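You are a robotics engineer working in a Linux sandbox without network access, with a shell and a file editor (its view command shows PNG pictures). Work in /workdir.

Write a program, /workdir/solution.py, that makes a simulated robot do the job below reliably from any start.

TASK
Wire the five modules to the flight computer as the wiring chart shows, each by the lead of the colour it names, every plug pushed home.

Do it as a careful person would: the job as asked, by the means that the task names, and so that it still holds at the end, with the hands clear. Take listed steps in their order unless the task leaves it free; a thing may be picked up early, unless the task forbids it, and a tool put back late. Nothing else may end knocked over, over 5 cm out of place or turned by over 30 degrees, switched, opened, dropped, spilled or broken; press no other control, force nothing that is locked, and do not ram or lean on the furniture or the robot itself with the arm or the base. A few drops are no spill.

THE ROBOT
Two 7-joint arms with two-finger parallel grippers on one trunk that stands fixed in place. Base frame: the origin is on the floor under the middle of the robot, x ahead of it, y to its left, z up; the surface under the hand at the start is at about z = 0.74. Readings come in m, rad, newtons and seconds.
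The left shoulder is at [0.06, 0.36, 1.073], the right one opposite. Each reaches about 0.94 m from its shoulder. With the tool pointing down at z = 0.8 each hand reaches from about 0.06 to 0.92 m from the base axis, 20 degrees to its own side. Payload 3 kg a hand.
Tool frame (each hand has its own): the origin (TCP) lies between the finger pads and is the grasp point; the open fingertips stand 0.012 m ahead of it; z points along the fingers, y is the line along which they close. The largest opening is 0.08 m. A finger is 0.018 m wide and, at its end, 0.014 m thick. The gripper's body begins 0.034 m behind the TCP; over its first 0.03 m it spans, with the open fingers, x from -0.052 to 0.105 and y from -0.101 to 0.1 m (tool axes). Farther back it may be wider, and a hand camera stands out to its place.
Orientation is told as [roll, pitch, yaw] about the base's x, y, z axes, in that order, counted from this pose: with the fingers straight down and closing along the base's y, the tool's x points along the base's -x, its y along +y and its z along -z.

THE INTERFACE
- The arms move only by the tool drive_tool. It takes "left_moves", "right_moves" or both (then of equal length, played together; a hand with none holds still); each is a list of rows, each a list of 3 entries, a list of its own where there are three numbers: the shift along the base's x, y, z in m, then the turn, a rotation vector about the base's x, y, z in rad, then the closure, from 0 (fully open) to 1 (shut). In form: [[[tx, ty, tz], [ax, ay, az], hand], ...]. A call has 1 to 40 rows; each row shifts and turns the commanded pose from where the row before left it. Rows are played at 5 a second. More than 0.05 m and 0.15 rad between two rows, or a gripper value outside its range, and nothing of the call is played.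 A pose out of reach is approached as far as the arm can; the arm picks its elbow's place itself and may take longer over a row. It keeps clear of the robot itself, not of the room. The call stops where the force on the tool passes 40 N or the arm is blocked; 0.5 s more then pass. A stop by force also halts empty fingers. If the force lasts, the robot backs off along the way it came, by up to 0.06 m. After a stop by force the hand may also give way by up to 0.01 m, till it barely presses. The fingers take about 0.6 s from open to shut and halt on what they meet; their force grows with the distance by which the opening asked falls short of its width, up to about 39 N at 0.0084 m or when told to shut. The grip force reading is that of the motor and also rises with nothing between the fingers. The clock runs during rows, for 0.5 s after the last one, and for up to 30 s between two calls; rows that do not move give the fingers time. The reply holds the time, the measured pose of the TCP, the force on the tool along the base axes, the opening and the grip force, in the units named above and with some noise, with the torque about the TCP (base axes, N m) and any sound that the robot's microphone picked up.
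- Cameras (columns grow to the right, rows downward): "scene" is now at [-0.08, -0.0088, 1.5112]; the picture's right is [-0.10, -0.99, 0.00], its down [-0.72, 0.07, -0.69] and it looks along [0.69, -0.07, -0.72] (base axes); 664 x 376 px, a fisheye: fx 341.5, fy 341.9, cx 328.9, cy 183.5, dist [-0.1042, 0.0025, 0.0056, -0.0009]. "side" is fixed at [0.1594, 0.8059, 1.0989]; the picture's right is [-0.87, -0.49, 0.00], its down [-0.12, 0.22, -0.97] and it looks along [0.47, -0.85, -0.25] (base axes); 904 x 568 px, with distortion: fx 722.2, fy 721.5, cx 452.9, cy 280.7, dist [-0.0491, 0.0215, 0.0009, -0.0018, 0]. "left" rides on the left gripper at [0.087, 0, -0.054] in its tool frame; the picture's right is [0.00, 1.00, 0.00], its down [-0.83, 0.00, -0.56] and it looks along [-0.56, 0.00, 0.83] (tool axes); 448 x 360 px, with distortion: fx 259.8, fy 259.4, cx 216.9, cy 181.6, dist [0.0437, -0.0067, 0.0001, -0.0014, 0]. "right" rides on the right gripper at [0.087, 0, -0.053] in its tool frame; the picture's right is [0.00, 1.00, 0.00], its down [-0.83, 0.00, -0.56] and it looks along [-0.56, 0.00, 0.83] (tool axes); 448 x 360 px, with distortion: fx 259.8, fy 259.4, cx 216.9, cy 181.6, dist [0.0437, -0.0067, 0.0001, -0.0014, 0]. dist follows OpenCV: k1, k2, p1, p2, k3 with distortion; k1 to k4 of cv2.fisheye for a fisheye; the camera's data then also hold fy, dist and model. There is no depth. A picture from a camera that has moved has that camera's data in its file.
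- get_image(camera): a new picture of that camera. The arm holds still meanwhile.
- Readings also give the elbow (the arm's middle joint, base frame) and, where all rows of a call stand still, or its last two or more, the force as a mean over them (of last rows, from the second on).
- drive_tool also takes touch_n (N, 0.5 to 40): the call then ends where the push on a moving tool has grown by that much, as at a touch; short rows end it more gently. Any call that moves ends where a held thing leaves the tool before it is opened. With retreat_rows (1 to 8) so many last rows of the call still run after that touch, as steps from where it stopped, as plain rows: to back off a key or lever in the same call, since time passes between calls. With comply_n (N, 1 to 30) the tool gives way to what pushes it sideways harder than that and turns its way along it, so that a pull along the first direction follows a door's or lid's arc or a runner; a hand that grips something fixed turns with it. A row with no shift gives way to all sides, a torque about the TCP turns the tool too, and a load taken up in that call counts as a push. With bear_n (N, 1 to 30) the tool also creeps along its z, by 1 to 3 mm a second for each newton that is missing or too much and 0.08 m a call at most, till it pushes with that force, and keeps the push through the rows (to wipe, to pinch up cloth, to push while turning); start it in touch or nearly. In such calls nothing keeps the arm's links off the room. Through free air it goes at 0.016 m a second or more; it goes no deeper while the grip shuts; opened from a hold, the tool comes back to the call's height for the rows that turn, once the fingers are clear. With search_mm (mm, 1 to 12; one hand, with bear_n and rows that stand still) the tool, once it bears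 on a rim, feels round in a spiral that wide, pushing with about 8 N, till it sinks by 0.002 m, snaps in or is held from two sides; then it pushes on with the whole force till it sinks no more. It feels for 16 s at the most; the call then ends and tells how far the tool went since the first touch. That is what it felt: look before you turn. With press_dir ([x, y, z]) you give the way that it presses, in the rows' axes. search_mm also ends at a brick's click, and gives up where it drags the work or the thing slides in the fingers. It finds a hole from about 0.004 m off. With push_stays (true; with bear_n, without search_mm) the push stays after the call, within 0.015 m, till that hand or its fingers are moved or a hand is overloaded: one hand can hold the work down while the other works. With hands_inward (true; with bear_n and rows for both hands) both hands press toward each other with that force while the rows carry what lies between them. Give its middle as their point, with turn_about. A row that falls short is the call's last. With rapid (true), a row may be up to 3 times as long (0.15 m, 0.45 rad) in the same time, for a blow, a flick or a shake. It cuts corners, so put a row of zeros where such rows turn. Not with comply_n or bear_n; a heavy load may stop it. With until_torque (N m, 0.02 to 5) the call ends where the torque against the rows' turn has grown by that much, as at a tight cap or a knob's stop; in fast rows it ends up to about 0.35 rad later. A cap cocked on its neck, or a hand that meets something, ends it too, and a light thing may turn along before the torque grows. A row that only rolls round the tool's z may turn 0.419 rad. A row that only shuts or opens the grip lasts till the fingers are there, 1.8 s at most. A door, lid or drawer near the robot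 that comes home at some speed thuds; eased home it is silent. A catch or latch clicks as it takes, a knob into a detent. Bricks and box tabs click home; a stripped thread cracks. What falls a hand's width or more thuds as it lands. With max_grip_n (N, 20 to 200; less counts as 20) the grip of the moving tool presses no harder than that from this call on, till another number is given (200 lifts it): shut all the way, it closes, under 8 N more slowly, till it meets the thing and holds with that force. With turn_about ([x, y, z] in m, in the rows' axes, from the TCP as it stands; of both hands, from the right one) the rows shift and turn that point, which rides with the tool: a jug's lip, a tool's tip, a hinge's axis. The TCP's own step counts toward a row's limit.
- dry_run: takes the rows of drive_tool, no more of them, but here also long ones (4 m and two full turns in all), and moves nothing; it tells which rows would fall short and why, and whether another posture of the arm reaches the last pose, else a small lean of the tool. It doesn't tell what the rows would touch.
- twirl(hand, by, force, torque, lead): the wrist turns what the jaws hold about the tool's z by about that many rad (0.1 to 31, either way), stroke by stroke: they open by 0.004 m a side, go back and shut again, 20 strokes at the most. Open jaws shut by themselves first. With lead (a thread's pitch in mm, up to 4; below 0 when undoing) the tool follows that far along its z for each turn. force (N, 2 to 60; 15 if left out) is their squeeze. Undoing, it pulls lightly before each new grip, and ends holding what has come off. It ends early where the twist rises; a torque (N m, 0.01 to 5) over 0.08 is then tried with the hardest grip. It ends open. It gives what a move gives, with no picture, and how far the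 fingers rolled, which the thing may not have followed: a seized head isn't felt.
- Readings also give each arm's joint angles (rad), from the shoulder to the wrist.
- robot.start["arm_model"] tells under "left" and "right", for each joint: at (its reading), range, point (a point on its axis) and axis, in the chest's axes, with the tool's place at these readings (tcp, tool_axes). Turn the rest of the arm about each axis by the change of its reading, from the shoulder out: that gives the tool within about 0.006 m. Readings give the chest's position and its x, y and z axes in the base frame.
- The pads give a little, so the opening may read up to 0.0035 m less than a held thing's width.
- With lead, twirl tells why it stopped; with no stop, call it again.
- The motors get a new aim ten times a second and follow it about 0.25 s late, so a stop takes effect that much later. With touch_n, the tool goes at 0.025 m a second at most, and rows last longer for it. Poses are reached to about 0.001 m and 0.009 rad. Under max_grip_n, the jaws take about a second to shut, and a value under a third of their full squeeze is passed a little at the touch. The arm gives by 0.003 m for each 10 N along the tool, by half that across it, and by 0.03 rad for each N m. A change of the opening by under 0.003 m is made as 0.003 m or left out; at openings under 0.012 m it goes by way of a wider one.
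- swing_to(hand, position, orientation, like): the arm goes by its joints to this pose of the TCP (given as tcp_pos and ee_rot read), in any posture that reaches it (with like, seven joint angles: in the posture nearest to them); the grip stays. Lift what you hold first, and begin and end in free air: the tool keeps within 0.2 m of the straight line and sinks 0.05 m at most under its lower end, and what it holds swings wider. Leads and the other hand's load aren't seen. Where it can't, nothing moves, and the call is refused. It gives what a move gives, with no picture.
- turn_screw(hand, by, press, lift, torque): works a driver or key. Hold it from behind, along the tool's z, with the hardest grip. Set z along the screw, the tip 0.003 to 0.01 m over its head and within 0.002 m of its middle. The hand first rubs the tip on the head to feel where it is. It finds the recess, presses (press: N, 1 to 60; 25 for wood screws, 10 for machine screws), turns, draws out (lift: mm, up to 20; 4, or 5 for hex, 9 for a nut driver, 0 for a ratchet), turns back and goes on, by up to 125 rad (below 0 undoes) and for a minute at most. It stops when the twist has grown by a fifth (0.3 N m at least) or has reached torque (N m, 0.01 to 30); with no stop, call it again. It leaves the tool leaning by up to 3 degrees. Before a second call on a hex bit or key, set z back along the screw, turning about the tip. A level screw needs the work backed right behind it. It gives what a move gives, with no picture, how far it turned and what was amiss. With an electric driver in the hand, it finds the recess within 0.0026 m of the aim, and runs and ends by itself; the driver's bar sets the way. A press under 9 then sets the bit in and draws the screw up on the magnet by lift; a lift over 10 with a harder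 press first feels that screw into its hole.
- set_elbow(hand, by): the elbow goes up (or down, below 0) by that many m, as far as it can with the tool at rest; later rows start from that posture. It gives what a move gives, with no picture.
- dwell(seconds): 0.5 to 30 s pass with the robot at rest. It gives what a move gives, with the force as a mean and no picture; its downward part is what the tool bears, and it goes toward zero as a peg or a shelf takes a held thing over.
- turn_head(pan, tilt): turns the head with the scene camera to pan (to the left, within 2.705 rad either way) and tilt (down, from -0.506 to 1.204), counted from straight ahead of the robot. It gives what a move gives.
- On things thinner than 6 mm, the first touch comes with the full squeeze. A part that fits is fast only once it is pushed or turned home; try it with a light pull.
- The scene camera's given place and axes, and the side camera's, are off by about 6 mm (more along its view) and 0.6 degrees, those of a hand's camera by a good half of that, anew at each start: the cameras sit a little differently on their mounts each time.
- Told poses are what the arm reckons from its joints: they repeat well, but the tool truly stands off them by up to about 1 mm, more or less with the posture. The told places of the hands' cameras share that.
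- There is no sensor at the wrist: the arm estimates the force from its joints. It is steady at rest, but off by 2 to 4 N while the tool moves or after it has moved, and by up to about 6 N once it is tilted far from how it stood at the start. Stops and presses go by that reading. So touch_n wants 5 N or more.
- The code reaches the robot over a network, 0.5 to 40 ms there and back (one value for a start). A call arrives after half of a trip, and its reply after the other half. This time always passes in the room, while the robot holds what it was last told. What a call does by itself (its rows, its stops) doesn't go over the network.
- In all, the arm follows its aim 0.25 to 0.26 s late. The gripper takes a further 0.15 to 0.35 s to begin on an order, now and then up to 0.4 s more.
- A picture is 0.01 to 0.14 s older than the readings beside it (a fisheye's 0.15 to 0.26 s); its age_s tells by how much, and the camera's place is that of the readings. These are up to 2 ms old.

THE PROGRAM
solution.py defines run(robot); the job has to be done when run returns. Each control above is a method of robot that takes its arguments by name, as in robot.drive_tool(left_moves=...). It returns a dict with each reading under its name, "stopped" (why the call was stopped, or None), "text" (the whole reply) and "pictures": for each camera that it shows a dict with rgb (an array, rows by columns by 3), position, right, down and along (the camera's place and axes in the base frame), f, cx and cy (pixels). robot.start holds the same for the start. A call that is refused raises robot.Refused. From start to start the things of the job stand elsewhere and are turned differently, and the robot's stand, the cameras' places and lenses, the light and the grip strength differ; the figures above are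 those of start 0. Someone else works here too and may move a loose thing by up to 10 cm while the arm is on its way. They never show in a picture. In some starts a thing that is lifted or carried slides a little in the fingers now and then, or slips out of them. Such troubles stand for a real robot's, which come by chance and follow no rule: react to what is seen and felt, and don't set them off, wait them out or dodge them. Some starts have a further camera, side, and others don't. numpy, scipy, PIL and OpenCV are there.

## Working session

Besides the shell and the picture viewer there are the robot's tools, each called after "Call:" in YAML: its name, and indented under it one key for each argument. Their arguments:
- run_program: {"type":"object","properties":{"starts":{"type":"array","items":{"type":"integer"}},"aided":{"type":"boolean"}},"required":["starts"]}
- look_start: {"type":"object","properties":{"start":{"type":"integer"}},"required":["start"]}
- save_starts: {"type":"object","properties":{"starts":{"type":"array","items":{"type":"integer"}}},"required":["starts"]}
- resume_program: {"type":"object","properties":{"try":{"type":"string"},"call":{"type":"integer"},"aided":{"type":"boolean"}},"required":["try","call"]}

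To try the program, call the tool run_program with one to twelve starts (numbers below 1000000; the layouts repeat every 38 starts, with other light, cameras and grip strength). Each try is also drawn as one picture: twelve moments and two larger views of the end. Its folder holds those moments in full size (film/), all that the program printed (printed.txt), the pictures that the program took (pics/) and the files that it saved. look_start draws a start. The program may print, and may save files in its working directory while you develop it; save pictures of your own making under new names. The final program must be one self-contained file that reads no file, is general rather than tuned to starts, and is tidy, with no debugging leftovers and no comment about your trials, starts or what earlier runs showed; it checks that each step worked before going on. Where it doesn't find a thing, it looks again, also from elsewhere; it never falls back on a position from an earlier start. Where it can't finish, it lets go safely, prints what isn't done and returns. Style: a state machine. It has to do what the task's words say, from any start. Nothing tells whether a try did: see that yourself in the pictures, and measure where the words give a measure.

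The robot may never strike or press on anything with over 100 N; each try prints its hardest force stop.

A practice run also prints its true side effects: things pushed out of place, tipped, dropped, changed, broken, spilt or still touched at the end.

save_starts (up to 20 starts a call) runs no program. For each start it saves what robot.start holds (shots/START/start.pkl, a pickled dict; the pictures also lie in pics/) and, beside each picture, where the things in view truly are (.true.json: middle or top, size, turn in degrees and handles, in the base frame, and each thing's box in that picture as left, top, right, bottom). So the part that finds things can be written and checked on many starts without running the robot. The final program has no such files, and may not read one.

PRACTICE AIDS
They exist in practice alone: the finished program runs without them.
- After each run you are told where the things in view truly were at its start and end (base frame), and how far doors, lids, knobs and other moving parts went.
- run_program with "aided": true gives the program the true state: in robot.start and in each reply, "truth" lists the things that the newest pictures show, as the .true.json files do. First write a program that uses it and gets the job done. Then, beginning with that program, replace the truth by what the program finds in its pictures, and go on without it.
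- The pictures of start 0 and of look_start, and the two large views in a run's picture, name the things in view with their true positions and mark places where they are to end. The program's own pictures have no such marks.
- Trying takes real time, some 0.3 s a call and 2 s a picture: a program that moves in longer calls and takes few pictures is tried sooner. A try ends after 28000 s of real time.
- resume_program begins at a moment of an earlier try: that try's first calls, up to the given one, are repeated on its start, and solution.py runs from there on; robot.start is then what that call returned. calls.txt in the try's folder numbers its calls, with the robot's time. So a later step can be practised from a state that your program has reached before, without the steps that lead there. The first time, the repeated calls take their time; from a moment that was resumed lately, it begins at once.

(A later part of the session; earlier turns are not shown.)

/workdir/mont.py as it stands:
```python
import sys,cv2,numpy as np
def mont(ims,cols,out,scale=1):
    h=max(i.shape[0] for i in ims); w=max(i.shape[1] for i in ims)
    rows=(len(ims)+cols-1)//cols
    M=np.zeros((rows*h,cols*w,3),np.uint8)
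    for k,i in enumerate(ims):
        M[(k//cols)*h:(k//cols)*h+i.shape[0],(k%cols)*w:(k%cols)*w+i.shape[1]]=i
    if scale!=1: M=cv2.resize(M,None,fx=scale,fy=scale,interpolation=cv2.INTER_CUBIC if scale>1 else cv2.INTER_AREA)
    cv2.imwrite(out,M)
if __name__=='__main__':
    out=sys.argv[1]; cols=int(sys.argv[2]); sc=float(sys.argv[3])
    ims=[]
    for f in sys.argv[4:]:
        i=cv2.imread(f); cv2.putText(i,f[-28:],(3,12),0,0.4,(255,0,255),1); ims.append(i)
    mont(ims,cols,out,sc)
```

View /workdir/v/a.png

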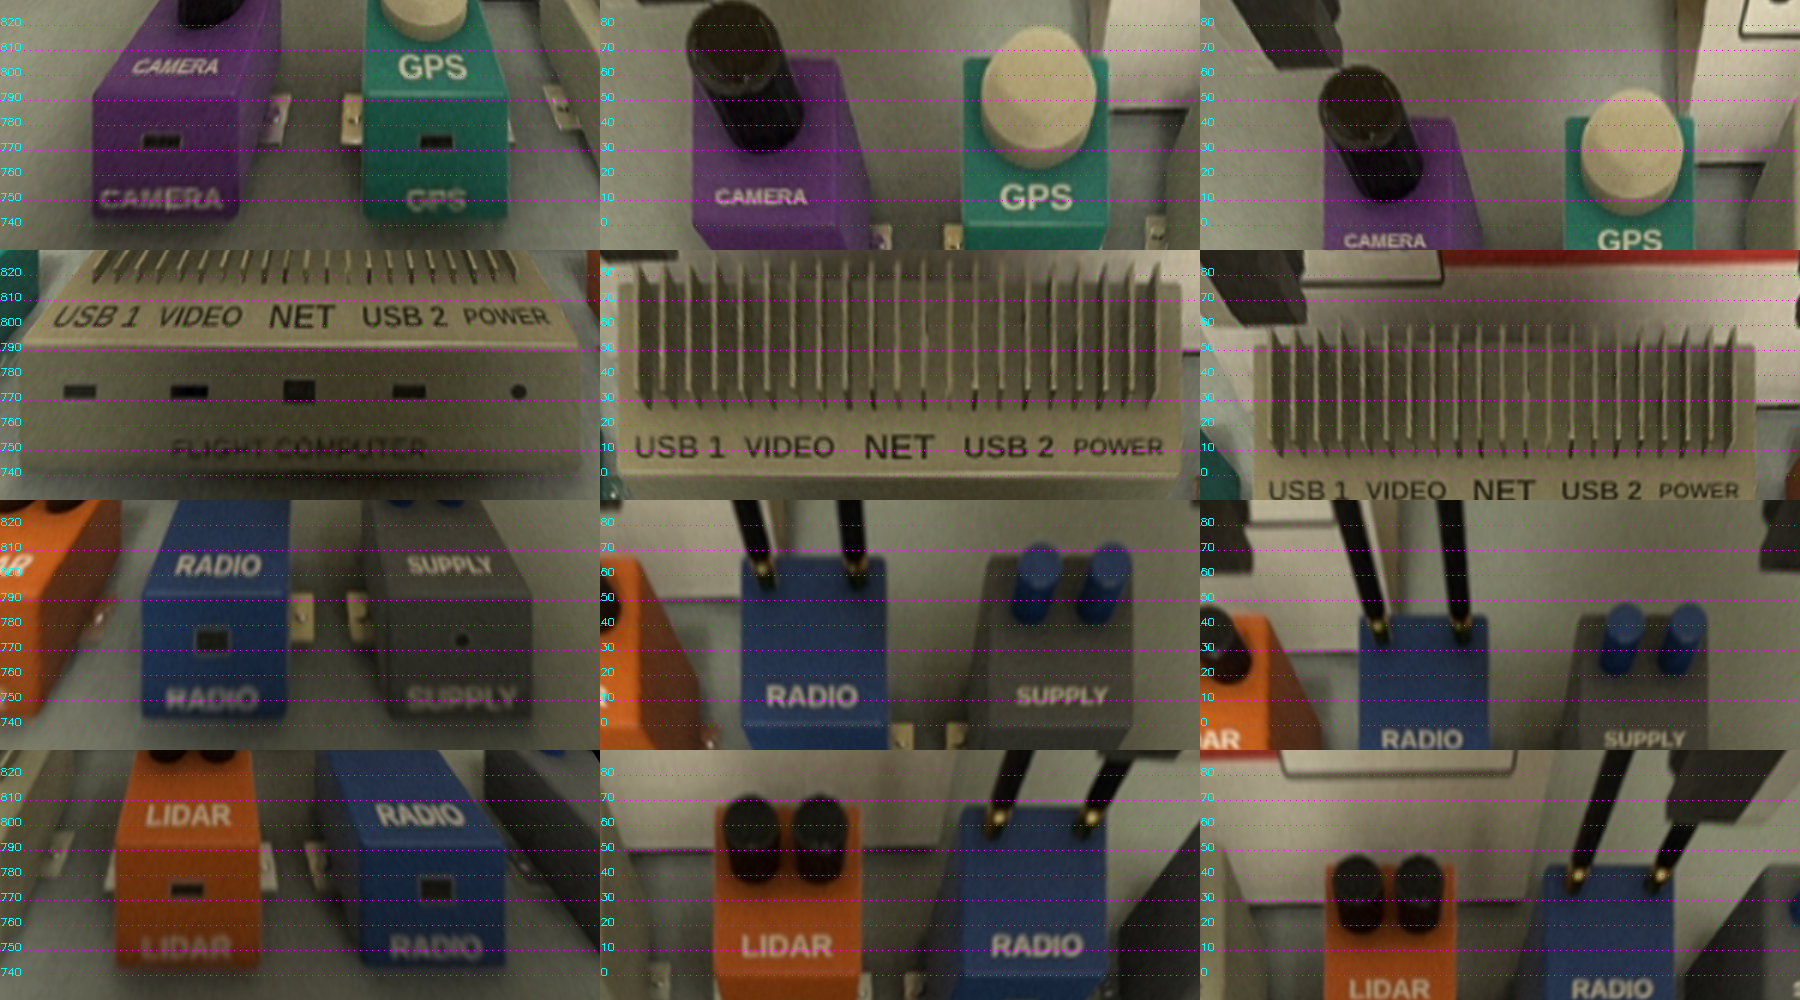

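```bash
cd /workdir
cat > lib1.py <<'E'
import numpy as np, json
from scipy.spatial.transform import Rotation as Rot
R0=np.diag([-1.,1,-1])
def rot_of(rpy): return Rot.from_euler('xyz',rpy).as_matrix()@R0
def wrap(a): return (a+np.pi)%(2*np.pi)-np.pi
class Hand:
    def __init__(s,robot,side):
        s.r=robot; s.h=side; s.read(robot.start); s.g=min(1,max(0,1-s.op/.08))
    def read(s,o):
        s.o=o; s.pos=np.array(o[s.h+'_tcp_pos']); s.R=rot_of(o[s.h+'_ee_rot']); s.op=o[s.h+'_opening']; s.F=np.array(o[s.h+'_contact_force'])
    def go(s,p=None,R=None,op=None,step=.04,n=None,**kw):
        d=np.zeros(3) if p is None else np.array(p,float)-s.pos
        if R is not None and np.size(R)==3: R=rot_of(R)
        w=np.zeros(3) if R is None else Rot.from_matrix(R@s.R.T).as_rotvec()
        if op is not None: s.g=1-op/.08
        n=n or int(max(1,np.ceil(np.linalg.norm(d)/step),np.ceil(np.linalg.norm(w)/0.14)))
        o=s.r.drive_tool(**{s.h+'_moves':[[(d/n).tolist(),(w/n).tolist(),s.g]]*n},**kw)
        s.read(o); return o
    def by(s,d,**kw): return s.go(s.pos+d,**kw)
    def st(s): return f"{np.round(s.pos*1e3,1)} F{s.F} op{s.op} {s.o['stopped']} {sound(s.o)}"
def plugs(o,c):
    return sorted([t for t in o['truth'] if t['name']==c+' plug'],key=lambda t:-t['centre'][1])
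def pp(o,c): return [(t['centre'],t['yaw'],t['tilt'],t['foot_top_z']) for t in plugs(o,c)]
def sound(o):
    return [l for l in o['text'].split('\n') if l.startswith('heard') or 'since' in l]
E
cp lib1.py solution.py; cat >> solution.py <<'E'
def run(robot):
    L=Hand(robot,'left')
    for rpy,op in(([0,0,0],.025),([.09,0,0],.025),([.175,0,0],.025),([.26,0,0],.025),([.35,0,0],.025),([-.26,0,0],.025),([.26,0,0],0),([0,-.175,0],0),([0,-.35,0],0),([0,.175,0],0),([0,.35,0],0),([0,.5,0],0)):
        L.go([.56,.42,.80],rpy,op); L.go([.56,.42,.77],rpy); L.go([.56,.42,.745],step=.001,touch_n=6)
        print(rpy,op,L.st())
    L.go([.56,.42,.80],[0,0,0])
    # press-drag of the white plug near the face
    t=plugs(robot.start,'white')[0]; c=np.array(t['centre']); print('white',pp(robot.start,'white'))
    L.go([c[0],c[1],.80],[0,-.3,0],0)
    L.go([c[0]+.006,c[1],.775]); L.go([c[0]+.006,c[1],.76],step=.001,touch_n=5); print('pressed',L.st())
    for k in range(4):
        L.by([-.025,0,-.0005],step=.006); o=robot.get_image('left'); print(L.st(),pp(o,'white'))
    L.by([0,0,.04]); o=robot.get_image('left'); print(pp(o,'white'))
    # tip the green plug by pressing on its edge
    t=plugs(robot.start,'green')[0]; c=np.array(t['centre']); print('green',pp(robot.start,'green'))
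    L.go([c[0],c[1],.80],[0,0,0],0)
    L.go([c[0],c[1],.775]); L.go([c[0],c[1],.755],step=.001,touch_n=5); print('pressed',L.st())
    for k in range(2):
        L.by([-.015,0,0],step=.006); o=robot.get_image('left'); print(L.st(),pp(o,'green'))
    L.by([0,0,.04]); o=robot.get_image('left'); print(pp(o,'green'))
    t=plugs(robot.start,'red')[0]; c=np.array(t['centre']); print('red',pp(robot.start,'red'))
    L.go([c[0],c[1],.80],[0,-.3,0],0)
    L.go([c[0]+.006,c[1],.775]); L.go([c[0]+.006,c[1],.755],step=.001,touch_n=5); print('pressed',L.st())
    for k in range(2):
        L.by([-.015,0,0],step=.006); o=robot.get_image('left'); print(L.st(),pp(o,'red'))
    L.by([0,0,.04]); o=robot.get_image('left'); print(pp(o,'red'))
    t=plugs(robot.start,'blue')[0]; c=np.array(t['centre']); print('blue',pp(robot.start,'blue'))
    L.go([c[0],c[1],.80],[0,-.3,0],0)
    L.go([c[0]+.006,c[1],.78]); L.go([c[0]+.006,c[1],.755],step=.001,touch_n=5); print('pressed',L.st())
    for k in range(3):
        L.by([-.015,0,0],step=.006); o=robot.get_image('left'); print(L.st(),pp(o,'blue'))
    L.by([0,0,.04]); o=robot.get_image('left'); print(pp(o,'blue'))
E
```

```text
(no output)
```

Call:
run_program:
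  starts: [0]
  aided: true

```text
start 0: the program crashed; ended at 78 s after 41 calls; force stops 0; side effects: none; picture: runs/010_start0/film.png
truly, at the start (base frame, m): white lead middle [0.659, 0.143, 0.743]; white plug middle [0.702, 0.38, 0.746], turned -10.0 degrees; white plug middle [0.619, -0.094, 0.746], turned 176.0 degrees; green lead middle [0.504, 0.044, 0.743]; green plug middle [0.516, 0.284, 0.746], turned -3.0 degrees; green plug middle [0.491, -0.196, 0.746], turned 177.0 degrees; yellow lead middle [0.593, -0.014, 0.743]; yellow plug middle [0.568, 0.225, 0.746], turned 6.0 degrees; yellow plug middle [0.618, -0.254, 0.746], turned -174.0 degrees; blue lead middle [0.651, -0.078, 0.743]; blue plug middle [0.653, 0.164, 0.747], turned -1.0 degrees; blue plug middle [0.648, -0.321, 0.747], turned 179.0 degrees; red lead middle [0.552, -0.083, 0.743]; red plug middle [0.54, 0.158, 0.746], turned 3.0 degrees; red plug middle [0.564, -0.323, 0.746], turned -177.0 degrees
truly, at the end (base frame, m): white lead middle [0.658, 0.144, 0.743]; white plug middle [0.697, 0.381, 0.746], turned -7.0 degrees; white plug middle [0.619, -0.094, 0.746], turned 176.0 degrees; green lead middle [0.504, 0.044, 0.743]; green plug middle [0.516, 0.284, 0.746], turned -3.0 degrees; green plug middle [0.491, -0.196, 0.746], turned 177.0 degrees; yellow lead middle [0.593, -0.014, 0.743]; yellow plug middle [0.568, 0.225, 0.746], turned 6.0 degrees; yellow plug middle [0.618, -0.254, 0.746], turned -174.0 degrees; blue lead middle [0.651, -0.078, 0.743]; blue plug middle [0.653, 0.164, 0.747], turned -1.0 degrees; blue plug middle [0.648, -0.321, 0.747], turned 179.0 degrees; red lead middle [0.552, -0.083, 0.743]; red plug middle [0.54,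 0.158, 0.746], turned 3.0 degrees; red plug middle [0.564, -0.323, 0.746], turned -177.0 degrees; wiring chart middle [0.909, 0.017, 0.885], turned -89.0 degrees
w lies on the row's line, as far along as the tool got []
[-0.26, 0, 0] 0.025 [560.2 420.2 758.8] F[-0.8  0.6 -1.3] op0.0248 stopped in row 14 (left hand): the force on the tool changed by as much as was asked; the commanded pose now lies on the row's line, as far along as the tool got []
[0.26, 0, 0] 0 [560.5 419.2 755.1] F[-1.7 -0.7  0.4] op0.0 stopped in row 17 (left hand): the force on the tool changed by as much as was asked; the commanded pose now lies on the row's line, as far along as the tool got []
[0, -0.175, 0] 0 [560.4 420.3 753.8] F[-1.4 -1.6 -0.8] op0.0 stopped in row 19 (left hand): the force on the tool changed by as much as was asked; the commanded pose now lies on the row's line, as far along as the tool got []
[0, -0.35, 0] 0 [560.1 420.3 754.2] F[-4.8 -0.6  2. ] op0.0 stopped in row 19 (left hand): the force on the tool changed by as much as was asked; the commanded pose now lies on the row's line, as far along as the tool got []
[0, 0.175, 0] 0 [560.  419.  753.7] F[-0.4 -0.6 -1.7] op0.0 stopped in row 20 (left hand): the force on the tool changed by as much as was asked; the commanded pose now lies on the row's line, as far along as the tool got []
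[0, 0.35, 0] 0 [560.2 420.2 754.6] F[ 0.7 -0.5 -2.5] op0.0 stopped in row 19 (left hand): the force on the tool changed by as much as was asked; the commanded pose now lies on the row's line, as far along as the tool got []
[0, 0.5, 0] 0 [559.7 420.1 755. ] F[ 0.8  0.7 -2. ] op0.0 stopped in row 18 (left hand): the force on the tool changed by as much as was asked; the commanded pose now lies on the row's line, as far along as the tool got []
white [([0.702, 0.38, 0.746], -10.0, 90, [0.74, 0.753]), ([0.619, -0.094, 0.746], 176.0, 90, [0.74, 0.753])]
pressed [708.3 379.6 767.3] F[-2.  -0.8 -0.9] op0.0 stopped in row 11 (left hand): the force on the tool changed by as much as was asked; the commanded pose now lies on the row's line, as far along as the tool got []
Traceback (most recent call last):
  File "solution.py", line 37, in run
    L.by([-.025,0,-.0005],step=.006); o=robot.get_image('left'); print(L.st(),pp(o,'white'))
                                        ~~~~~~~~~~~~~~~^^^^^^^^
TypeError: Robot.__getattr__.<locals>.call() takes 0 positional arguments but 1 was given
```

```bash
cd /workdir; cut -c1-70 runs/010_start0/printed.txt | head -12; sed -i "s/{s.o\['stopped'\]}/{(s.o['stopped'] or '')[:18]}/" lib1.py; python3 - <<'E'
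s=open('solution.py').read()
s=s[s.index('def run'):].replace("get_image('left')","get_image(camera='left')").replace("    for rpy,op in((","    for rpy,op in 0*((")
open('solution.py','w').write(open('lib1.py').read()+s)
E
```

```text
[0, 0, 0] 0.025 [559.3 420.  752.1] F[-0.9 -1.8 -0.2] op0.0248 stopped
[0.09, 0, 0] 0.025 [560.2 419.3 754.6] F[ 0.2 -0.8 -0.1] op0.0248 stop
[0.175, 0, 0] 0.025 [560.1 419.5 756.8] F[-0.5 -0.6 -1.4] op0.0248 sto
[0.26, 0, 0] 0.025 [559.3 420.3 758.6] F[-0.6 -1.3  0.1] op0.0248 stop
[0.35, 0, 0] 0.025 [560.3 418.7 760.7] F[-0.8  0.9 -0.8] op0.0248 stop
[-0.26, 0, 0] 0.025 [560.2 420.2 758.8] F[-0.8  0.6 -1.3] op0.0248 sto
[0.26, 0, 0] 0 [560.5 419.2 755.1] F[-1.7 -0.7  0.4] op0.0 stopped in 
[0, -0.175, 0] 0 [560.4 420.3 753.8] F[-1.4 -1.6 -0.8] op0.0 stopped i
[0, -0.35, 0] 0 [560.1 420.3 754.2] F[-4.8 -0.6  2. ] op0.0 stopped in
[0, 0.175, 0] 0 [560.  419.  753.7] F[-0.4 -0.6 -1.7] op0.0 stopped in
[0, 0.35, 0] 0 [560.2 420.2 754.6] F[ 0.7 -0.5 -2.5] op0.0 stopped in 
[0, 0.5, 0] 0 [559.7 420.1 755. ] F[ 0.8  0.7 -2. ] op0.0 stopped in r
```

Call:
run_program:
  starts: [0]
  aided: true

```text
start 0: the program ran to its end; ended at 40 s after 43 calls; force stops 0; side effects: none; picture: runs/011_start0/film.png
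truly, at the start (base frame, m): white lead middle [0.659, 0.143, 0.743]; white plug middle [0.702, 0.38, 0.746], turned -10.0 degrees; white plug middle [0.619, -0.094, 0.746], turned 176.0 degrees; green lead middle [0.504, 0.044, 0.743]; green plug middle [0.516, 0.284, 0.746], turned -3.0 degrees; green plug middle [0.491, -0.196, 0.746], turned 177.0 degrees; yellow lead middle [0.593, -0.014, 0.743]; yellow plug middle [0.568, 0.225, 0.746], turned 6.0 degrees; yellow plug middle [0.618, -0.254, 0.746], turned -174.0 degrees; blue lead middle [0.651, -0.078, 0.743]; blue plug middle [0.653, 0.164, 0.747], turned -1.0 degrees; blue plug middle [0.648, -0.321, 0.747], turned 179.0 degrees; red lead middle [0.552, -0.083, 0.743]; red plug middle [0.54, 0.158, 0.746], turned 3.0 degrees; red plug middle [0.564, -0.323, 0.746], turned -177.0 degrees
truly, at the end (base frame, m): white lead middle [0.656, 0.144, 0.743]; white plug middle [0.693, 0.381, 0.746], turned -9.0 degrees; white plug middle [0.619, -0.094, 0.746], turned 176.0 degrees; green lead middle [0.503, 0.044, 0.743]; green plug middle [0.513, 0.284, 0.746], turned -2.0 degrees; green plug middle [0.491, -0.196, 0.746], turned 177.0 degrees; yellow lead middle [0.593, -0.014, 0.743]; yellow plug middle [0.568, 0.225, 0.746], turned 6.0 degrees; yellow plug middle [0.618, -0.254, 0.746], turned -174.0 degrees; blue lead middle [0.651, -0.078, 0.743]; blue plug middle [0.652, 0.164, 0.747], turned 0.0 degrees; blue plug middle [0.648, -0.321, 0.747], turned 179.0 degrees; red lead middle [0.552, -0.083, 0.743]; red plug middle [0.537, 0.158, 0.746], turned 2.0 degrees; red plug middle [0.564, -0.323, 0.746], turned -177.0 degrees; wiring chart middle [0.909, 0.017, 0.885], turned -89.0 degrees
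, 0.746], 176.0, 90, [0.74, 0.753])]
[658.1 380.7 766.3] F[ 0.1 -0.9 -0.6] op0.0  [] [([0.693, 0.381, 0.746], -9.0, 90, [0.74, 0.753]), ([0.619, -0.094, 0.746], 176.0, 90, [0.74, 0.753])]
[632.8 380.2 765.2] F[ 1.4 -1.3 -1.5] op0.0  [] [([0.693, 0.381, 0.746], -9.0, 90, [0.74, 0.753]), ([0.619, -0.094, 0.746], 176.0, 90, [0.74, 0.753])]
[608.2 380.3 765.1] F[ 0.3 -2.2 -1.1] op0.0  [] [([0.693, 0.381, 0.746], -9.0, 90, [0.74, 0.753]), ([0.619, -0.094, 0.746], 176.0, 90, [0.74, 0.753])]
[([0.693, 0.381, 0.746], -9.0, 90, [0.74, 0.753]), ([0.619, -0.094, 0.746], 176.0, 90, [0.74, 0.753])]
green [([0.516, 0.284, 0.746], -3.0, 90, [0.74, 0.752]), ([0.491, -0.196, 0.746], 177.0, 90, [0.74, 0.752])]
pressed [516.6 284.  764.3] F[-1.3 -0.7 -1.8] op0.0 stopped in row 13  []
[501.8 284.5 764.2] F[ 0.3 -1.7 -3. ] op0.0  [] [([0.514, 0.284, 0.746], -3.0, 90, [0.74, 0.752]), ([0.491, -0.196, 0.746], 177.0, 90, [0.74, 0.752])]
[486.6 284.5 764.6] F[ 0.8 -1.8 -2.8] op0.0  [] [([0.513, 0.284, 0.746], -2.0, 90, [0.74, 0.752]), ([0.491, -0.196, 0.746], 177.0, 90, [0.74, 0.752])]
[([0.513, 0.284, 0.746], -2.0, 90, [0.74, 0.752]), ([0.491, -0.196, 0.746], 177.0, 90, [0.74, 0.752])]
red [([0.54, 0.158, 0.746], 3.0, 90, [0.74, 0.753]), ([0.564, -0.323, 0.746], -177.0, 90, [0.74, 0.753])]
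pressed [545.7 158.6 767.1] F[-1.6 -0.7  0.4] op0.0 stopped in row 11  []
[530.8 158.9 767.6] F[ 0.   0.  -0.9] op0.0  [] [([0.537, 0.158, 0.746], 2.0, 90, [0.74, 0.753]), ([0.564, -0.323, 0.746], -177.0, 90, [0.74, 0.753])]
[515.1 158.2 766.9] F[-0.4 -0.1 -1. ] op0.0  [] [([0.537, 0.158, 0.746], 2.0, 90, [0.74, 0.753]), ([0.564, -0.323, 0.746], -177.0, 90, [0.74, 0.753])]
[([0.537, 0.158, 0.746], 2.0, 90, [0.74, 0.753]), ([0.564, -0.323, 0.746], -177.0, 90, [0.74, 0.753])]
blue [([0.653, 0.164, 0.747], -1.0, 90, [0.74, 0.755]), ([0.648, -0.321, 0.747], 179.0, 90, [0.74, 0.755])]
pressed [659.3 164.3 769.2] F[-1.  -0.8  0.1] op0.0 stopped in row 14  []
[644.8 164.1 768.6] F[ 0.  -1.5 -1. ] op0.0  [] [([0.652, 0.164, 0.747], 0.0, 90, [0.74, 0.755]), ([0.648, -0.321, 0.747], 179.0, 90, [0.74, 0.755])]
[629.6 164.5 769.1] F[-0.4 -1.6 -1.4] op0.0  [] [([0.652, 0.164, 0.747], 0.0, 90, [0.74, 0.755]), ([0.648, -0.321, 0.747], 179.0, 90, [0.74, 0.755])]
[615.2 164.3 769.2] F[-0.9 -1.7 -1.1] op0.0  [] [([0.652, 0.164, 0.747], 0.0, 90, [0.74, 0.755]), ([0.648, -0.321, 0.747], 179.0, 90, [0.74, 0.755])]
[([0.652, 0.164, 0.747], 0.0, 90, [0.74, 0.755]), ([0.648, -0.321, 0.747], 179.0, 90, [0.74, 0.755])]
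```

```bash
cd /workdir; cp lib1.py solution.py; cat >> solution.py <<'E'
def short(o,c,k=0):
    t=plugs(o,c)[k]; return c,[round(v*1000) for v in t['centre']],t['yaw'],t['tilt'],t['foot_top_z']
def run(robot):
    H={'left':Hand(robot,'left'),'right':Hand(robot,'right')}
    o=robot.start
    for side,k,mode in(('left',0,'depth'),('right',1,'bear')):
      L=H[side]; first=robot.start
      for col,dist in(('green',.03),('red',.04),('yellow',.04),('blue',.05),('white',.08)):
        if side=='right' and col=='white': dist=.04
        t=plugs(first,col)[k]; c=np.array(t['centre'])
        L.go([c[0],c[1],.81],[0,-.3,0],0); print(short(first,col,k))
        L.go([c[0]+.008,c[1],.777]); L.go([c[0]+.008,c[1],.755],step=.001,touch_n=5); print('  pressed',L.st())
        if mode=='depth':
            L.by([0,0,-.0015]); print('  ',L.st())
            L.by([-dist,0,0],step=.006)
        else: L.by([-dist,0,0],step=.006,bear_n=5,press_dir=[0,0,-1])
        print('  ',L.st())
        L.by([0,0,.04]); L.by([0,0,.1]); o=robot.get_image(camera=side); o=robot.get_image(camera='scene')
        try: print('  ',short(o,col,k))
        except Exception as e: print(pp(o,col))
      L.go([.45,.4*(1-2*k),1.0],[0,0,0])
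E
```

```text
(no output)
```

Call:
run_program:
  starts: [0]
  aided: true

```text
start 0: the program ran to its end; ended at 109 s after 87 calls; force stops 0; side effects: none; picture: runs/012_start0/film.png
truly, at the start (base frame, m): white lead middle [0.659, 0.143, 0.743]; white plug middle [0.702, 0.38, 0.746], turned -10.0 degrees; white plug middle [0.619, -0.094, 0.746], turned 176.0 degrees; green lead middle [0.504, 0.044, 0.743]; green plug middle [0.516, 0.284, 0.746], turned -3.0 degrees; green plug middle [0.491, -0.196, 0.746], turned 177.0 degrees; yellow lead middle [0.593, -0.014, 0.743]; yellow plug middle [0.568, 0.225, 0.746], turned 6.0 degrees; yellow plug middle [0.618, -0.254, 0.746], turned -174.0 degrees; blue lead middle [0.651, -0.078, 0.743]; blue plug middle [0.653, 0.164, 0.747], turned -1.0 degrees; blue plug middle [0.648, -0.321, 0.747], turned 179.0 degrees; red lead middle [0.552, -0.083, 0.743]; red plug middle [0.54, 0.158, 0.746], turned 3.0 degrees; red plug middle [0.564, -0.323, 0.746], turned -177.0 degrees
truly, at the end (base frame, m): white lead middle [0.651, 0.144, 0.743]; white plug middle [0.681, 0.383, 0.746], turned -5.0 degrees; white plug middle [0.604, -0.091, 0.746], turned 168.0 degrees; green lead middle [0.496, 0.045, 0.743]; green plug middle [0.498, 0.285, 0.746], turned 0.0 degrees; green plug middle [0.471, -0.194, 0.746], turned 174.0 degrees; yellow lead middle [0.577, -0.013, 0.743]; yellow plug middle [0.536, 0.223, 0.746], turned 16.0 degrees; yellow plug middle [0.585, -0.253, 0.746], turned 175.0 degrees; blue lead middle [0.637, -0.078, 0.744]; blue plug middle [0.621, 0.162, 0.747], turned 10.0 degrees; blue plug middle [0.61, -0.318, 0.747], turned 169.0 degrees; red lead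 middle [0.543, -0.082, 0.743]; red plug middle [0.523, 0.157, 0.746], turned 8.0 degrees; red plug middle [0.527, -0.321, 0.746], turned 171.0 degrees
3  []
   [524.6 284.2 766.2] F[-0.6 -1.   3. ] op0.0  []
   [494.  284.1 765.9] F[-1.1 -0.8  3. ] op0.0  []
   ('green', [498, 285, 746], 0.0, 90, [0.74, 0.752])
('red', [540, 158, 746], 3.0, 90, [0.74, 0.753])
  pressed [548.5 158.  767.3] F[-1.5 -2.2 -1.6] op0.0 stopped in row 13  []
   [548.5 157.9 767.3] F[-1.8 -1.5  1. ] op0.0  []
   [508.6 157.5 765.2] F[ 0.5 -1.8 -1.7] op0.0  []
   ('red', [523, 157, 746], 8.0, 90, [0.74, 0.753])
('yellow', [568, 225, 746], 6.0, 90, [0.74, 0.752])
  pressed [576.7 224.2 766.3] F[-1.  -0.9  0.1] op0.0 stopped in row 14  []
   [576.9 224.7 766.2] F[-2.3 -0.1  5.1] op0.0  []
   [536.7 224.8 766.3] F[ 1.1 -1.1  3.3] op0.0  []
   ('yellow', [537, 221, 746], 14.0, 90, [0.74, 0.752])
('blue', [653, 164, 747], -1.0, 90, [0.74, 0.755])
  pressed [661.4 164.5 769.2] F[-1.2 -1.6 -0.5] op0.0 stopped in row 11  []
   [661.6 164.6 769.1] F[-2.3 -1.3  4.2] op0.0  []
   [610.6 164.6 767.9] F[-1.4 -1.5  0.5] op0.0  []
   ('blue', [621, 162, 748], 10.0, 89, [0.74, 0.755])
('white', [702, 380, 746], -10.0, 90, [0.74, 0.753])
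  pressed [709.9 379.9 767.2] F[-1.7 -0.9 -0.9] op0.0 stopped in row 12  []
   [710.  379.9 767.2] F[-2.8 -0.7  3.1] op0.0  []
   [630.  380.5 765.8] F[ 0.3  0.7 -3.3] op0.0  []
   ('white', [681, 383, 746], -5.0, 90, [0.74, 0.753])
('green', [491, -196, 746], 177.0, 90, [0.74, 0.752])
  pressed [ 498.8 -195.5  766.7] F[-0.4  0.6  0.6] op0.0 stopped in row 12  []
   [ 468.9 -195.3  766.5] F[ 1.  -0.5  2.8] op0.0  []
   ('green', [471, -194, 746], 174.0, 90, [0.74, 0.752])
('red', [564, -323, 746], -177.0, 90, [0.74, 0.753])
  pressed [ 571.9 -322.   767.6] F[-0.6  0.6 -0.4] op0.0 stopped in row 13  []
   [ 533.4 -321.8  767.6] F[1.9 0.9 5. ] op0.0  []
   ('red', [527, -321, 746], 171.0, 90, [0.74, 0.753])
('yellow', [618, -254, 746], -174.0, 90, [0.74, 0.752])
  pressed [ 626.7 -253.7  766.7] F[ 0.6 -0.1 -0.1] op0.0 stopped in row 14  []
   [ 587.9 -254.1  766.6] F[ 2.8 -0.2  4.9] op0.0  []
   ('yellow', [585, -253, 746], 175.0, 90, [0.74, 0.752])
('blue', [648, -321, 747], 179.0, 90, [0.74, 0.755])
  pressed [ 655.5 -321.4  769.7] F[-1.   0.9 -0.4] op0.0 stopped in row 9 ( []
   [ 606.7 -321.2  769.5] F[1.4 1.8 6.1] op0.0  []
   ('blue', [610, -318, 747], 169.0, 90, [0.74, 0.755])
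('white', [619, -94, 746], 176.0, 90, [0.74, 0.753])
  pressed [627.8 -94.1 767.6] F[-0.3 -0.7  0.1] op0.0 stopped in row 13  []
   [587.2 -94.5 765.1] F[-0.3  0.9  0.2] op0.0  []
   ('white', [604, -91, 746], 168.0, 90, [0.74, 0.753])
```

```bash
cd /workdir; cat runs/012_start0/printed.txt
```

```text
('green', [516, 284, 746], -3.0, 90, [0.74, 0.752])
  pressed [524.5 284.2 766.2] F[-0.2 -1.5  0. ] op0.0 stopped in row 13  []
   [524.6 284.2 766.2] F[-0.6 -1.   3. ] op0.0  []
   [494.  284.1 765.9] F[-1.1 -0.8  3. ] op0.0  []
   ('green', [498, 285, 746], 0.0, 90, [0.74, 0.752])
('red', [540, 158, 746], 3.0, 90, [0.74, 0.753])
  pressed [548.5 158.  767.3] F[-1.5 -2.2 -1.6] op0.0 stopped in row 13  []
   [548.5 157.9 767.3] F[-1.8 -1.5  1. ] op0.0  []
   [508.6 157.5 765.2] F[ 0.5 -1.8 -1.7] op0.0  []
   ('red', [523, 157, 746], 8.0, 90, [0.74, 0.753])
('yellow', [568, 225, 746], 6.0, 90, [0.74, 0.752])
  pressed [576.7 224.2 766.3] F[-1.  -0.9  0.1] op0.0 stopped in row 14  []
   [576.9 224.7 766.2] F[-2.3 -0.1  5.1] op0.0  []
   [536.7 224.8 766.3] F[ 1.1 -1.1  3.3] op0.0  []
   ('yellow', [537, 221, 746], 14.0, 90, [0.74, 0.752])
('blue', [653, 164, 747], -1.0, 90, [0.74, 0.755])
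  pressed [661.4 164.5 769.2] F[-1.2 -1.6 -0.5] op0.0 stopped in row 11  []
   [661.6 164.6 769.1] F[-2.3 -1.3  4.2] op0.0  []
   [610.6 164.6 767.9] F[-1.4 -1.5  0.5] op0.0  []
   ('blue', [621, 162, 748], 10.0, 89, [0.74, 0.755])
('white', [702, 380, 746], -10.0, 90, [0.74, 0.753])
  pressed [709.9 379.9 767.2] F[-1.7 -0.9 -0.9] op0.0 stopped in row 12  []
   [710.  379.9 767.2] F[-2.8 -0.7  3.1] op0.0  []
   [630.  380.5 765.8] F[ 0.3  0.7 -3.3] op0.0  []
   ('white', [681, 383, 746], -5.0, 90, [0.74, 0.753])
('green', [491, -196, 746], 177.0, 90, [0.74, 0.752])
  pressed [ 498.8 -195.5  766.7] F[-0.4  0.6  0.6] op0.0 stopped in row 12  []
   [ 468.9 -195.3  766.5] F[ 1.  -0.5  2.8] op0.0  []
   ('green', [471, -194, 746], 174.0, 90, [0.74, 0.752])
('red', [564, -323, 746], -177.0, 90, [0.74, 0.753])
  pressed [ 571.9 -322.   767.6] F[-0.6  0.6 -0.4] op0.0 stopped in row 13  []
   [ 533.4 -321.8  767.6] F[1.9 0.9 5. ] op0.0  []
   ('red', [527, -321, 746], 171.0, 90, [0.74, 0.753])
('yellow', [618, -254, 746], -174.0, 90, [0.74, 0.752])
  pressed [ 626.7 -253.7  766.7] F[ 0.6 -0.1 -0.1] op0.0 stopped in row 14  []
   [ 587.9 -254.1  766.6] F[ 2.8 -0.2  4.9] op0.0  []
   ('yellow', [585, -253, 746], 175.0, 90, [0.74, 0.752])
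('blue', [648, -321, 747], 179.0, 90, [0.74, 0.755])
  pressed [ 655.5 -321.4  769.7] F[-1.   0.9 -0.4] op0.0 stopped in row 9 ( []
   [ 606.7 -321.2  769.5] F[1.4 1.8 6.1] op0.0  []
   ('blue', [610, -318, 747], 169.0, 90, [0.74, 0.755])
('white', [619, -94, 746], 176.0, 90, [0.74, 0.753])
  pressed [627.8 -94.1 767.6] F[-0.3 -0.7  0.1] op0.0 stopped in row 13  []
   [587.2 -94.5 765.1] F[-0.3  0.9  0.2] op0.0  []
   ('white', [604, -91, 746], 168.0, 90, [0.74, 0.753])
```

```bash
cd /workdir
cp lib1.py solution.py; cat >> solution.py <<'E'
def short(o,c,k=0):
    t=plugs(o,c)[k]; return c,[round(v*1000) for v in t['centre']],t['yaw'],t['tilt'],t['foot_top_z']
def see(robot,L,c):
    L.go([c[0]-.02,c[1],.85],[0,0,0],.08); return robot.get_image(camera=L.h)
def near(o,col,c):
    return min(plugs(o,col),key=lambda t:np.linalg.norm(np.array(t['centre'])-c))
def sh(t): return [round(v*1000) for v in t['centre']],t['yaw'],t['tilt'],t['foot_top_z']
def run(robot):
    H={'left':Hand(robot,'left'),'right':Hand(robot,'right')}
    first=robot.start
    for side,k in(('left',0),('right',1)):
      L=H[side]
      for col,dist in(('yellow',.025),('blue',.09),('white',.06)):
        t=plugs(first,col)[k]; c=np.array(t['centre'])
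        o=see(robot,L,c); t=near(o,col,c); c=np.array(t['centre']); print(col,sh(t))
        a=np.radians(t['yaw']+90); ax=np.array([np.cos(a),np.sin(a),0]); n=np.array([-ax[1],ax[0],0])
        if col=='yellow':
            yaw=np.arctan2(n[1],n[0]); yaw=(yaw+np.pi/2)%np.pi-np.pi/2; n=np.array([np.cos(yaw),np.sin(yaw),0])
            p=c+n*.02; L.go([p[0],p[1],.80],[0,0,yaw],0); L.go([p[0],p[1],.7523+.0145],step=.01); L.by(-n*dist,step=.003)
        else:
            p=c-ax*.012+[.0105+.003+.005,0,0]; L.go([p[0],p[1],.81],[0,-.3,0],0); L.go([p[0],p[1],.7597],step=.004,touch_n=5); print('  ',L.st())
            L.by([-dist,0,0],step=.008); robot.get_image(camera=side)
        print('  ',L.st())
        L.by([0,0,.04]); o=see(robot,L,L.pos); print('  ',sh(near(o,col,L.pos)))
      L.go([.45,.4*(1-2*k),1.0],[0,0,0])
E
```

```text
(no output)
```

Call:
run_program:
  starts: [13]
  aided: true

```text
start 13: the program ran to its end; ended at 71 s after 54 calls; force stops 1, the hardest at 40 N; side effects: none; picture: runs/013_start13/film.png
truly, at the start (base frame, m): white lead middle [0.576, 0.119, 0.743]; white plug middle [0.583, 0.36, 0.746], turned -1.0 degrees; white plug middle [0.553, -0.12, 0.746], turned 169.0 degrees; green lead middle [0.396, -0.089, 0.743]; green plug middle [0.405, 0.151, 0.746], turned -2.0 degrees; green plug middle [0.387, -0.33, 0.746], turned 178.0 degrees; yellow lead middle [0.516, -0.038, 0.747]; yellow plug middle [0.53, 0.202, 0.748], turned -74.0 degrees; yellow plug middle [0.473, -0.274, 0.748], turned 34.0 degrees; blue lead middle [0.575, -0.198, 0.743]; blue plug middle [0.585, 0.044, 0.747], turned -1.0 degrees; blue plug middle [0.565, -0.44, 0.747], turned 178.0 degrees; red lead middle [0.468,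 -0.149, 0.743]; red plug middle [0.418, 0.086, 0.746], turned 12.0 degrees; red plug middle [0.518, -0.384, 0.746], turned -170.0 degrees; wiring chart middle [0.799, -0.067, 0.885], turned -89.0 degrees
truly, at the end (base frame, m): white lead middle [0.522, 0.116, 0.743]; white plug middle [0.578, 0.347, 0.746], turned -13.0 degrees; white plug middle [0.526, -0.117, 0.746], turned -162.0 degrees; green lead middle [0.396, -0.089, 0.743]; green plug middle [0.405, 0.151, 0.746], turned -2.0 degrees; green plug middle [0.387, -0.33, 0.746], turned 178.0 degrees; yellow lead middle [0.482, -0.04, 0.748]; yellow plug middle [0.526, 0.195, 0.748], turned -103.0 degrees; yellow plug middle [0.455, -0.279, 0.748], turned 58.0 degrees; blue lead middle [0.53, -0.195, 0.743]; blue plug middle [0.501, 0.04, 0.747], turned 18.0 degrees; blue plug middle [0.472, -0.425, 0.747], turned 150.0 degrees; red lead middle [0.466, -0.149, 0.743]; red plug middle [0.418, 0.086, 0.746], turned 12.0 degrees; red plug middle [0.484, -0.382, 0.746], turned 165.0 degrees
yellow ([530, 202, 748], -74.0, 90, [0.74, 0.757])
   [528.3 206.8 769.6] F[ 1.  -2.6 -1.2] op0.0  []
   ([530, 203, 748], -75.0, 90, [0.74, 0.757])
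blue ([585, 44, 747], -1.0, 90, [0.74, 0.755])
   [604.1  31.9 760.1] F[ 1.4 -2.5  0. ] op0.0  []
   [513.5  31.7 760.3] F[ 2.8 -1.3  0.9] op0.0  []
   ([499, 43, 747], 13.0, 90, [0.74, 0.755])
white ([581, 347, 746], -14.0, 90, [0.74, 0.753])
   [596.8 335.  767.5] F[ 2.6 -2.   0.8] op0.0 stopped in row 13  []
   [536.8 334.8 767.8] F[ 3.4 -1.9 -1.1] op0.0  []
   ([578, 347, 746], -13.0, 90, [0.74, 0.753])
yellow ([473, -274, 748], 23.0, 90, [0.74, 0.757])
   [ 469.9 -275.1  769.6] F[4.1 1.5 5.8] op0.0  []
   ([455, -280, 748], 51.0, 90, [0.74, 0.757])
blue ([566, -434, 747], 176.0, 90, [0.74, 0.755])
   [ 585.5 -421.7  759.2] F[ 2.  -0.7  4. ] op0.0  []
   [ 494.7 -421.8  760. ] F[3.7 0.5 1.2] op0.0  []
   ([472, -425, 747], 150.0, 90, [0.74, 0.755])
white ([527, -116, 746], -162.0, 90, [0.74, 0.753])
   [ 542.1 -104.9  767.6] F[ 1.4 -0.4  1.8] op0.0 stopped in row 13  []
   [ 482.3 -105.4  767.7] F[ 3.  -0.7  1.2] op0.0  []
   ([526, -117, 746], -162.0, 90, [0.74, 0.753])
```

```bash
cd /workdir; cat runs/013_start13/printed.txt; python3 mont.py v/a.png 4 1 $(ls runs/013_start13/pics/*.png | grep -v /000_)
```

```text
yellow ([530, 202, 748], -74.0, 90, [0.74, 0.757])
   [528.3 206.8 769.6] F[ 1.  -2.6 -1.2] op0.0  []
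   ([530, 203, 748], -75.0, 90, [0.74, 0.757])
blue ([585, 44, 747], -1.0, 90, [0.74, 0.755])
   [604.1  31.9 760.1] F[ 1.4 -2.5  0. ] op0.0  []
   [513.5  31.7 760.3] F[ 2.8 -1.3  0.9] op0.0  []
   ([499, 43, 747], 13.0, 90, [0.74, 0.755])
white ([581, 347, 746], -14.0, 90, [0.74, 0.753])
   [596.8 335.  767.5] F[ 2.6 -2.   0.8] op0.0 stopped in row 13  []
   [536.8 334.8 767.8] F[ 3.4 -1.9 -1.1] op0.0  []
   ([578, 347, 746], -13.0, 90, [0.74, 0.753])
yellow ([473, -274, 748], 23.0, 90, [0.74, 0.757])
   [ 469.9 -275.1  769.6] F[4.1 1.5 5.8] op0.0  []
   ([455, -280, 748], 51.0, 90, [0.74, 0.757])
blue ([566, -434, 747], 176.0, 90, [0.74, 0.755])
   [ 585.5 -421.7  759.2] F[ 2.  -0.7  4. ] op0.0  []
   [ 494.7 -421.8  760. ] F[3.7 0.5 1.2] op0.0  []
   ([472, -425, 747], 150.0, 90, [0.74, 0.755])
white ([527, -116, 746], -162.0, 90, [0.74, 0.753])
   [ 542.1 -104.9  767.6] F[ 1.4 -0.4  1.8] op0.0 stopped in row 13  []
   [ 482.3 -105.4  767.7] F[ 3.  -0.7  1.2] op0.0  []
   ([526, -117, 746], -162.0, 90, [0.74, 0.753])
```

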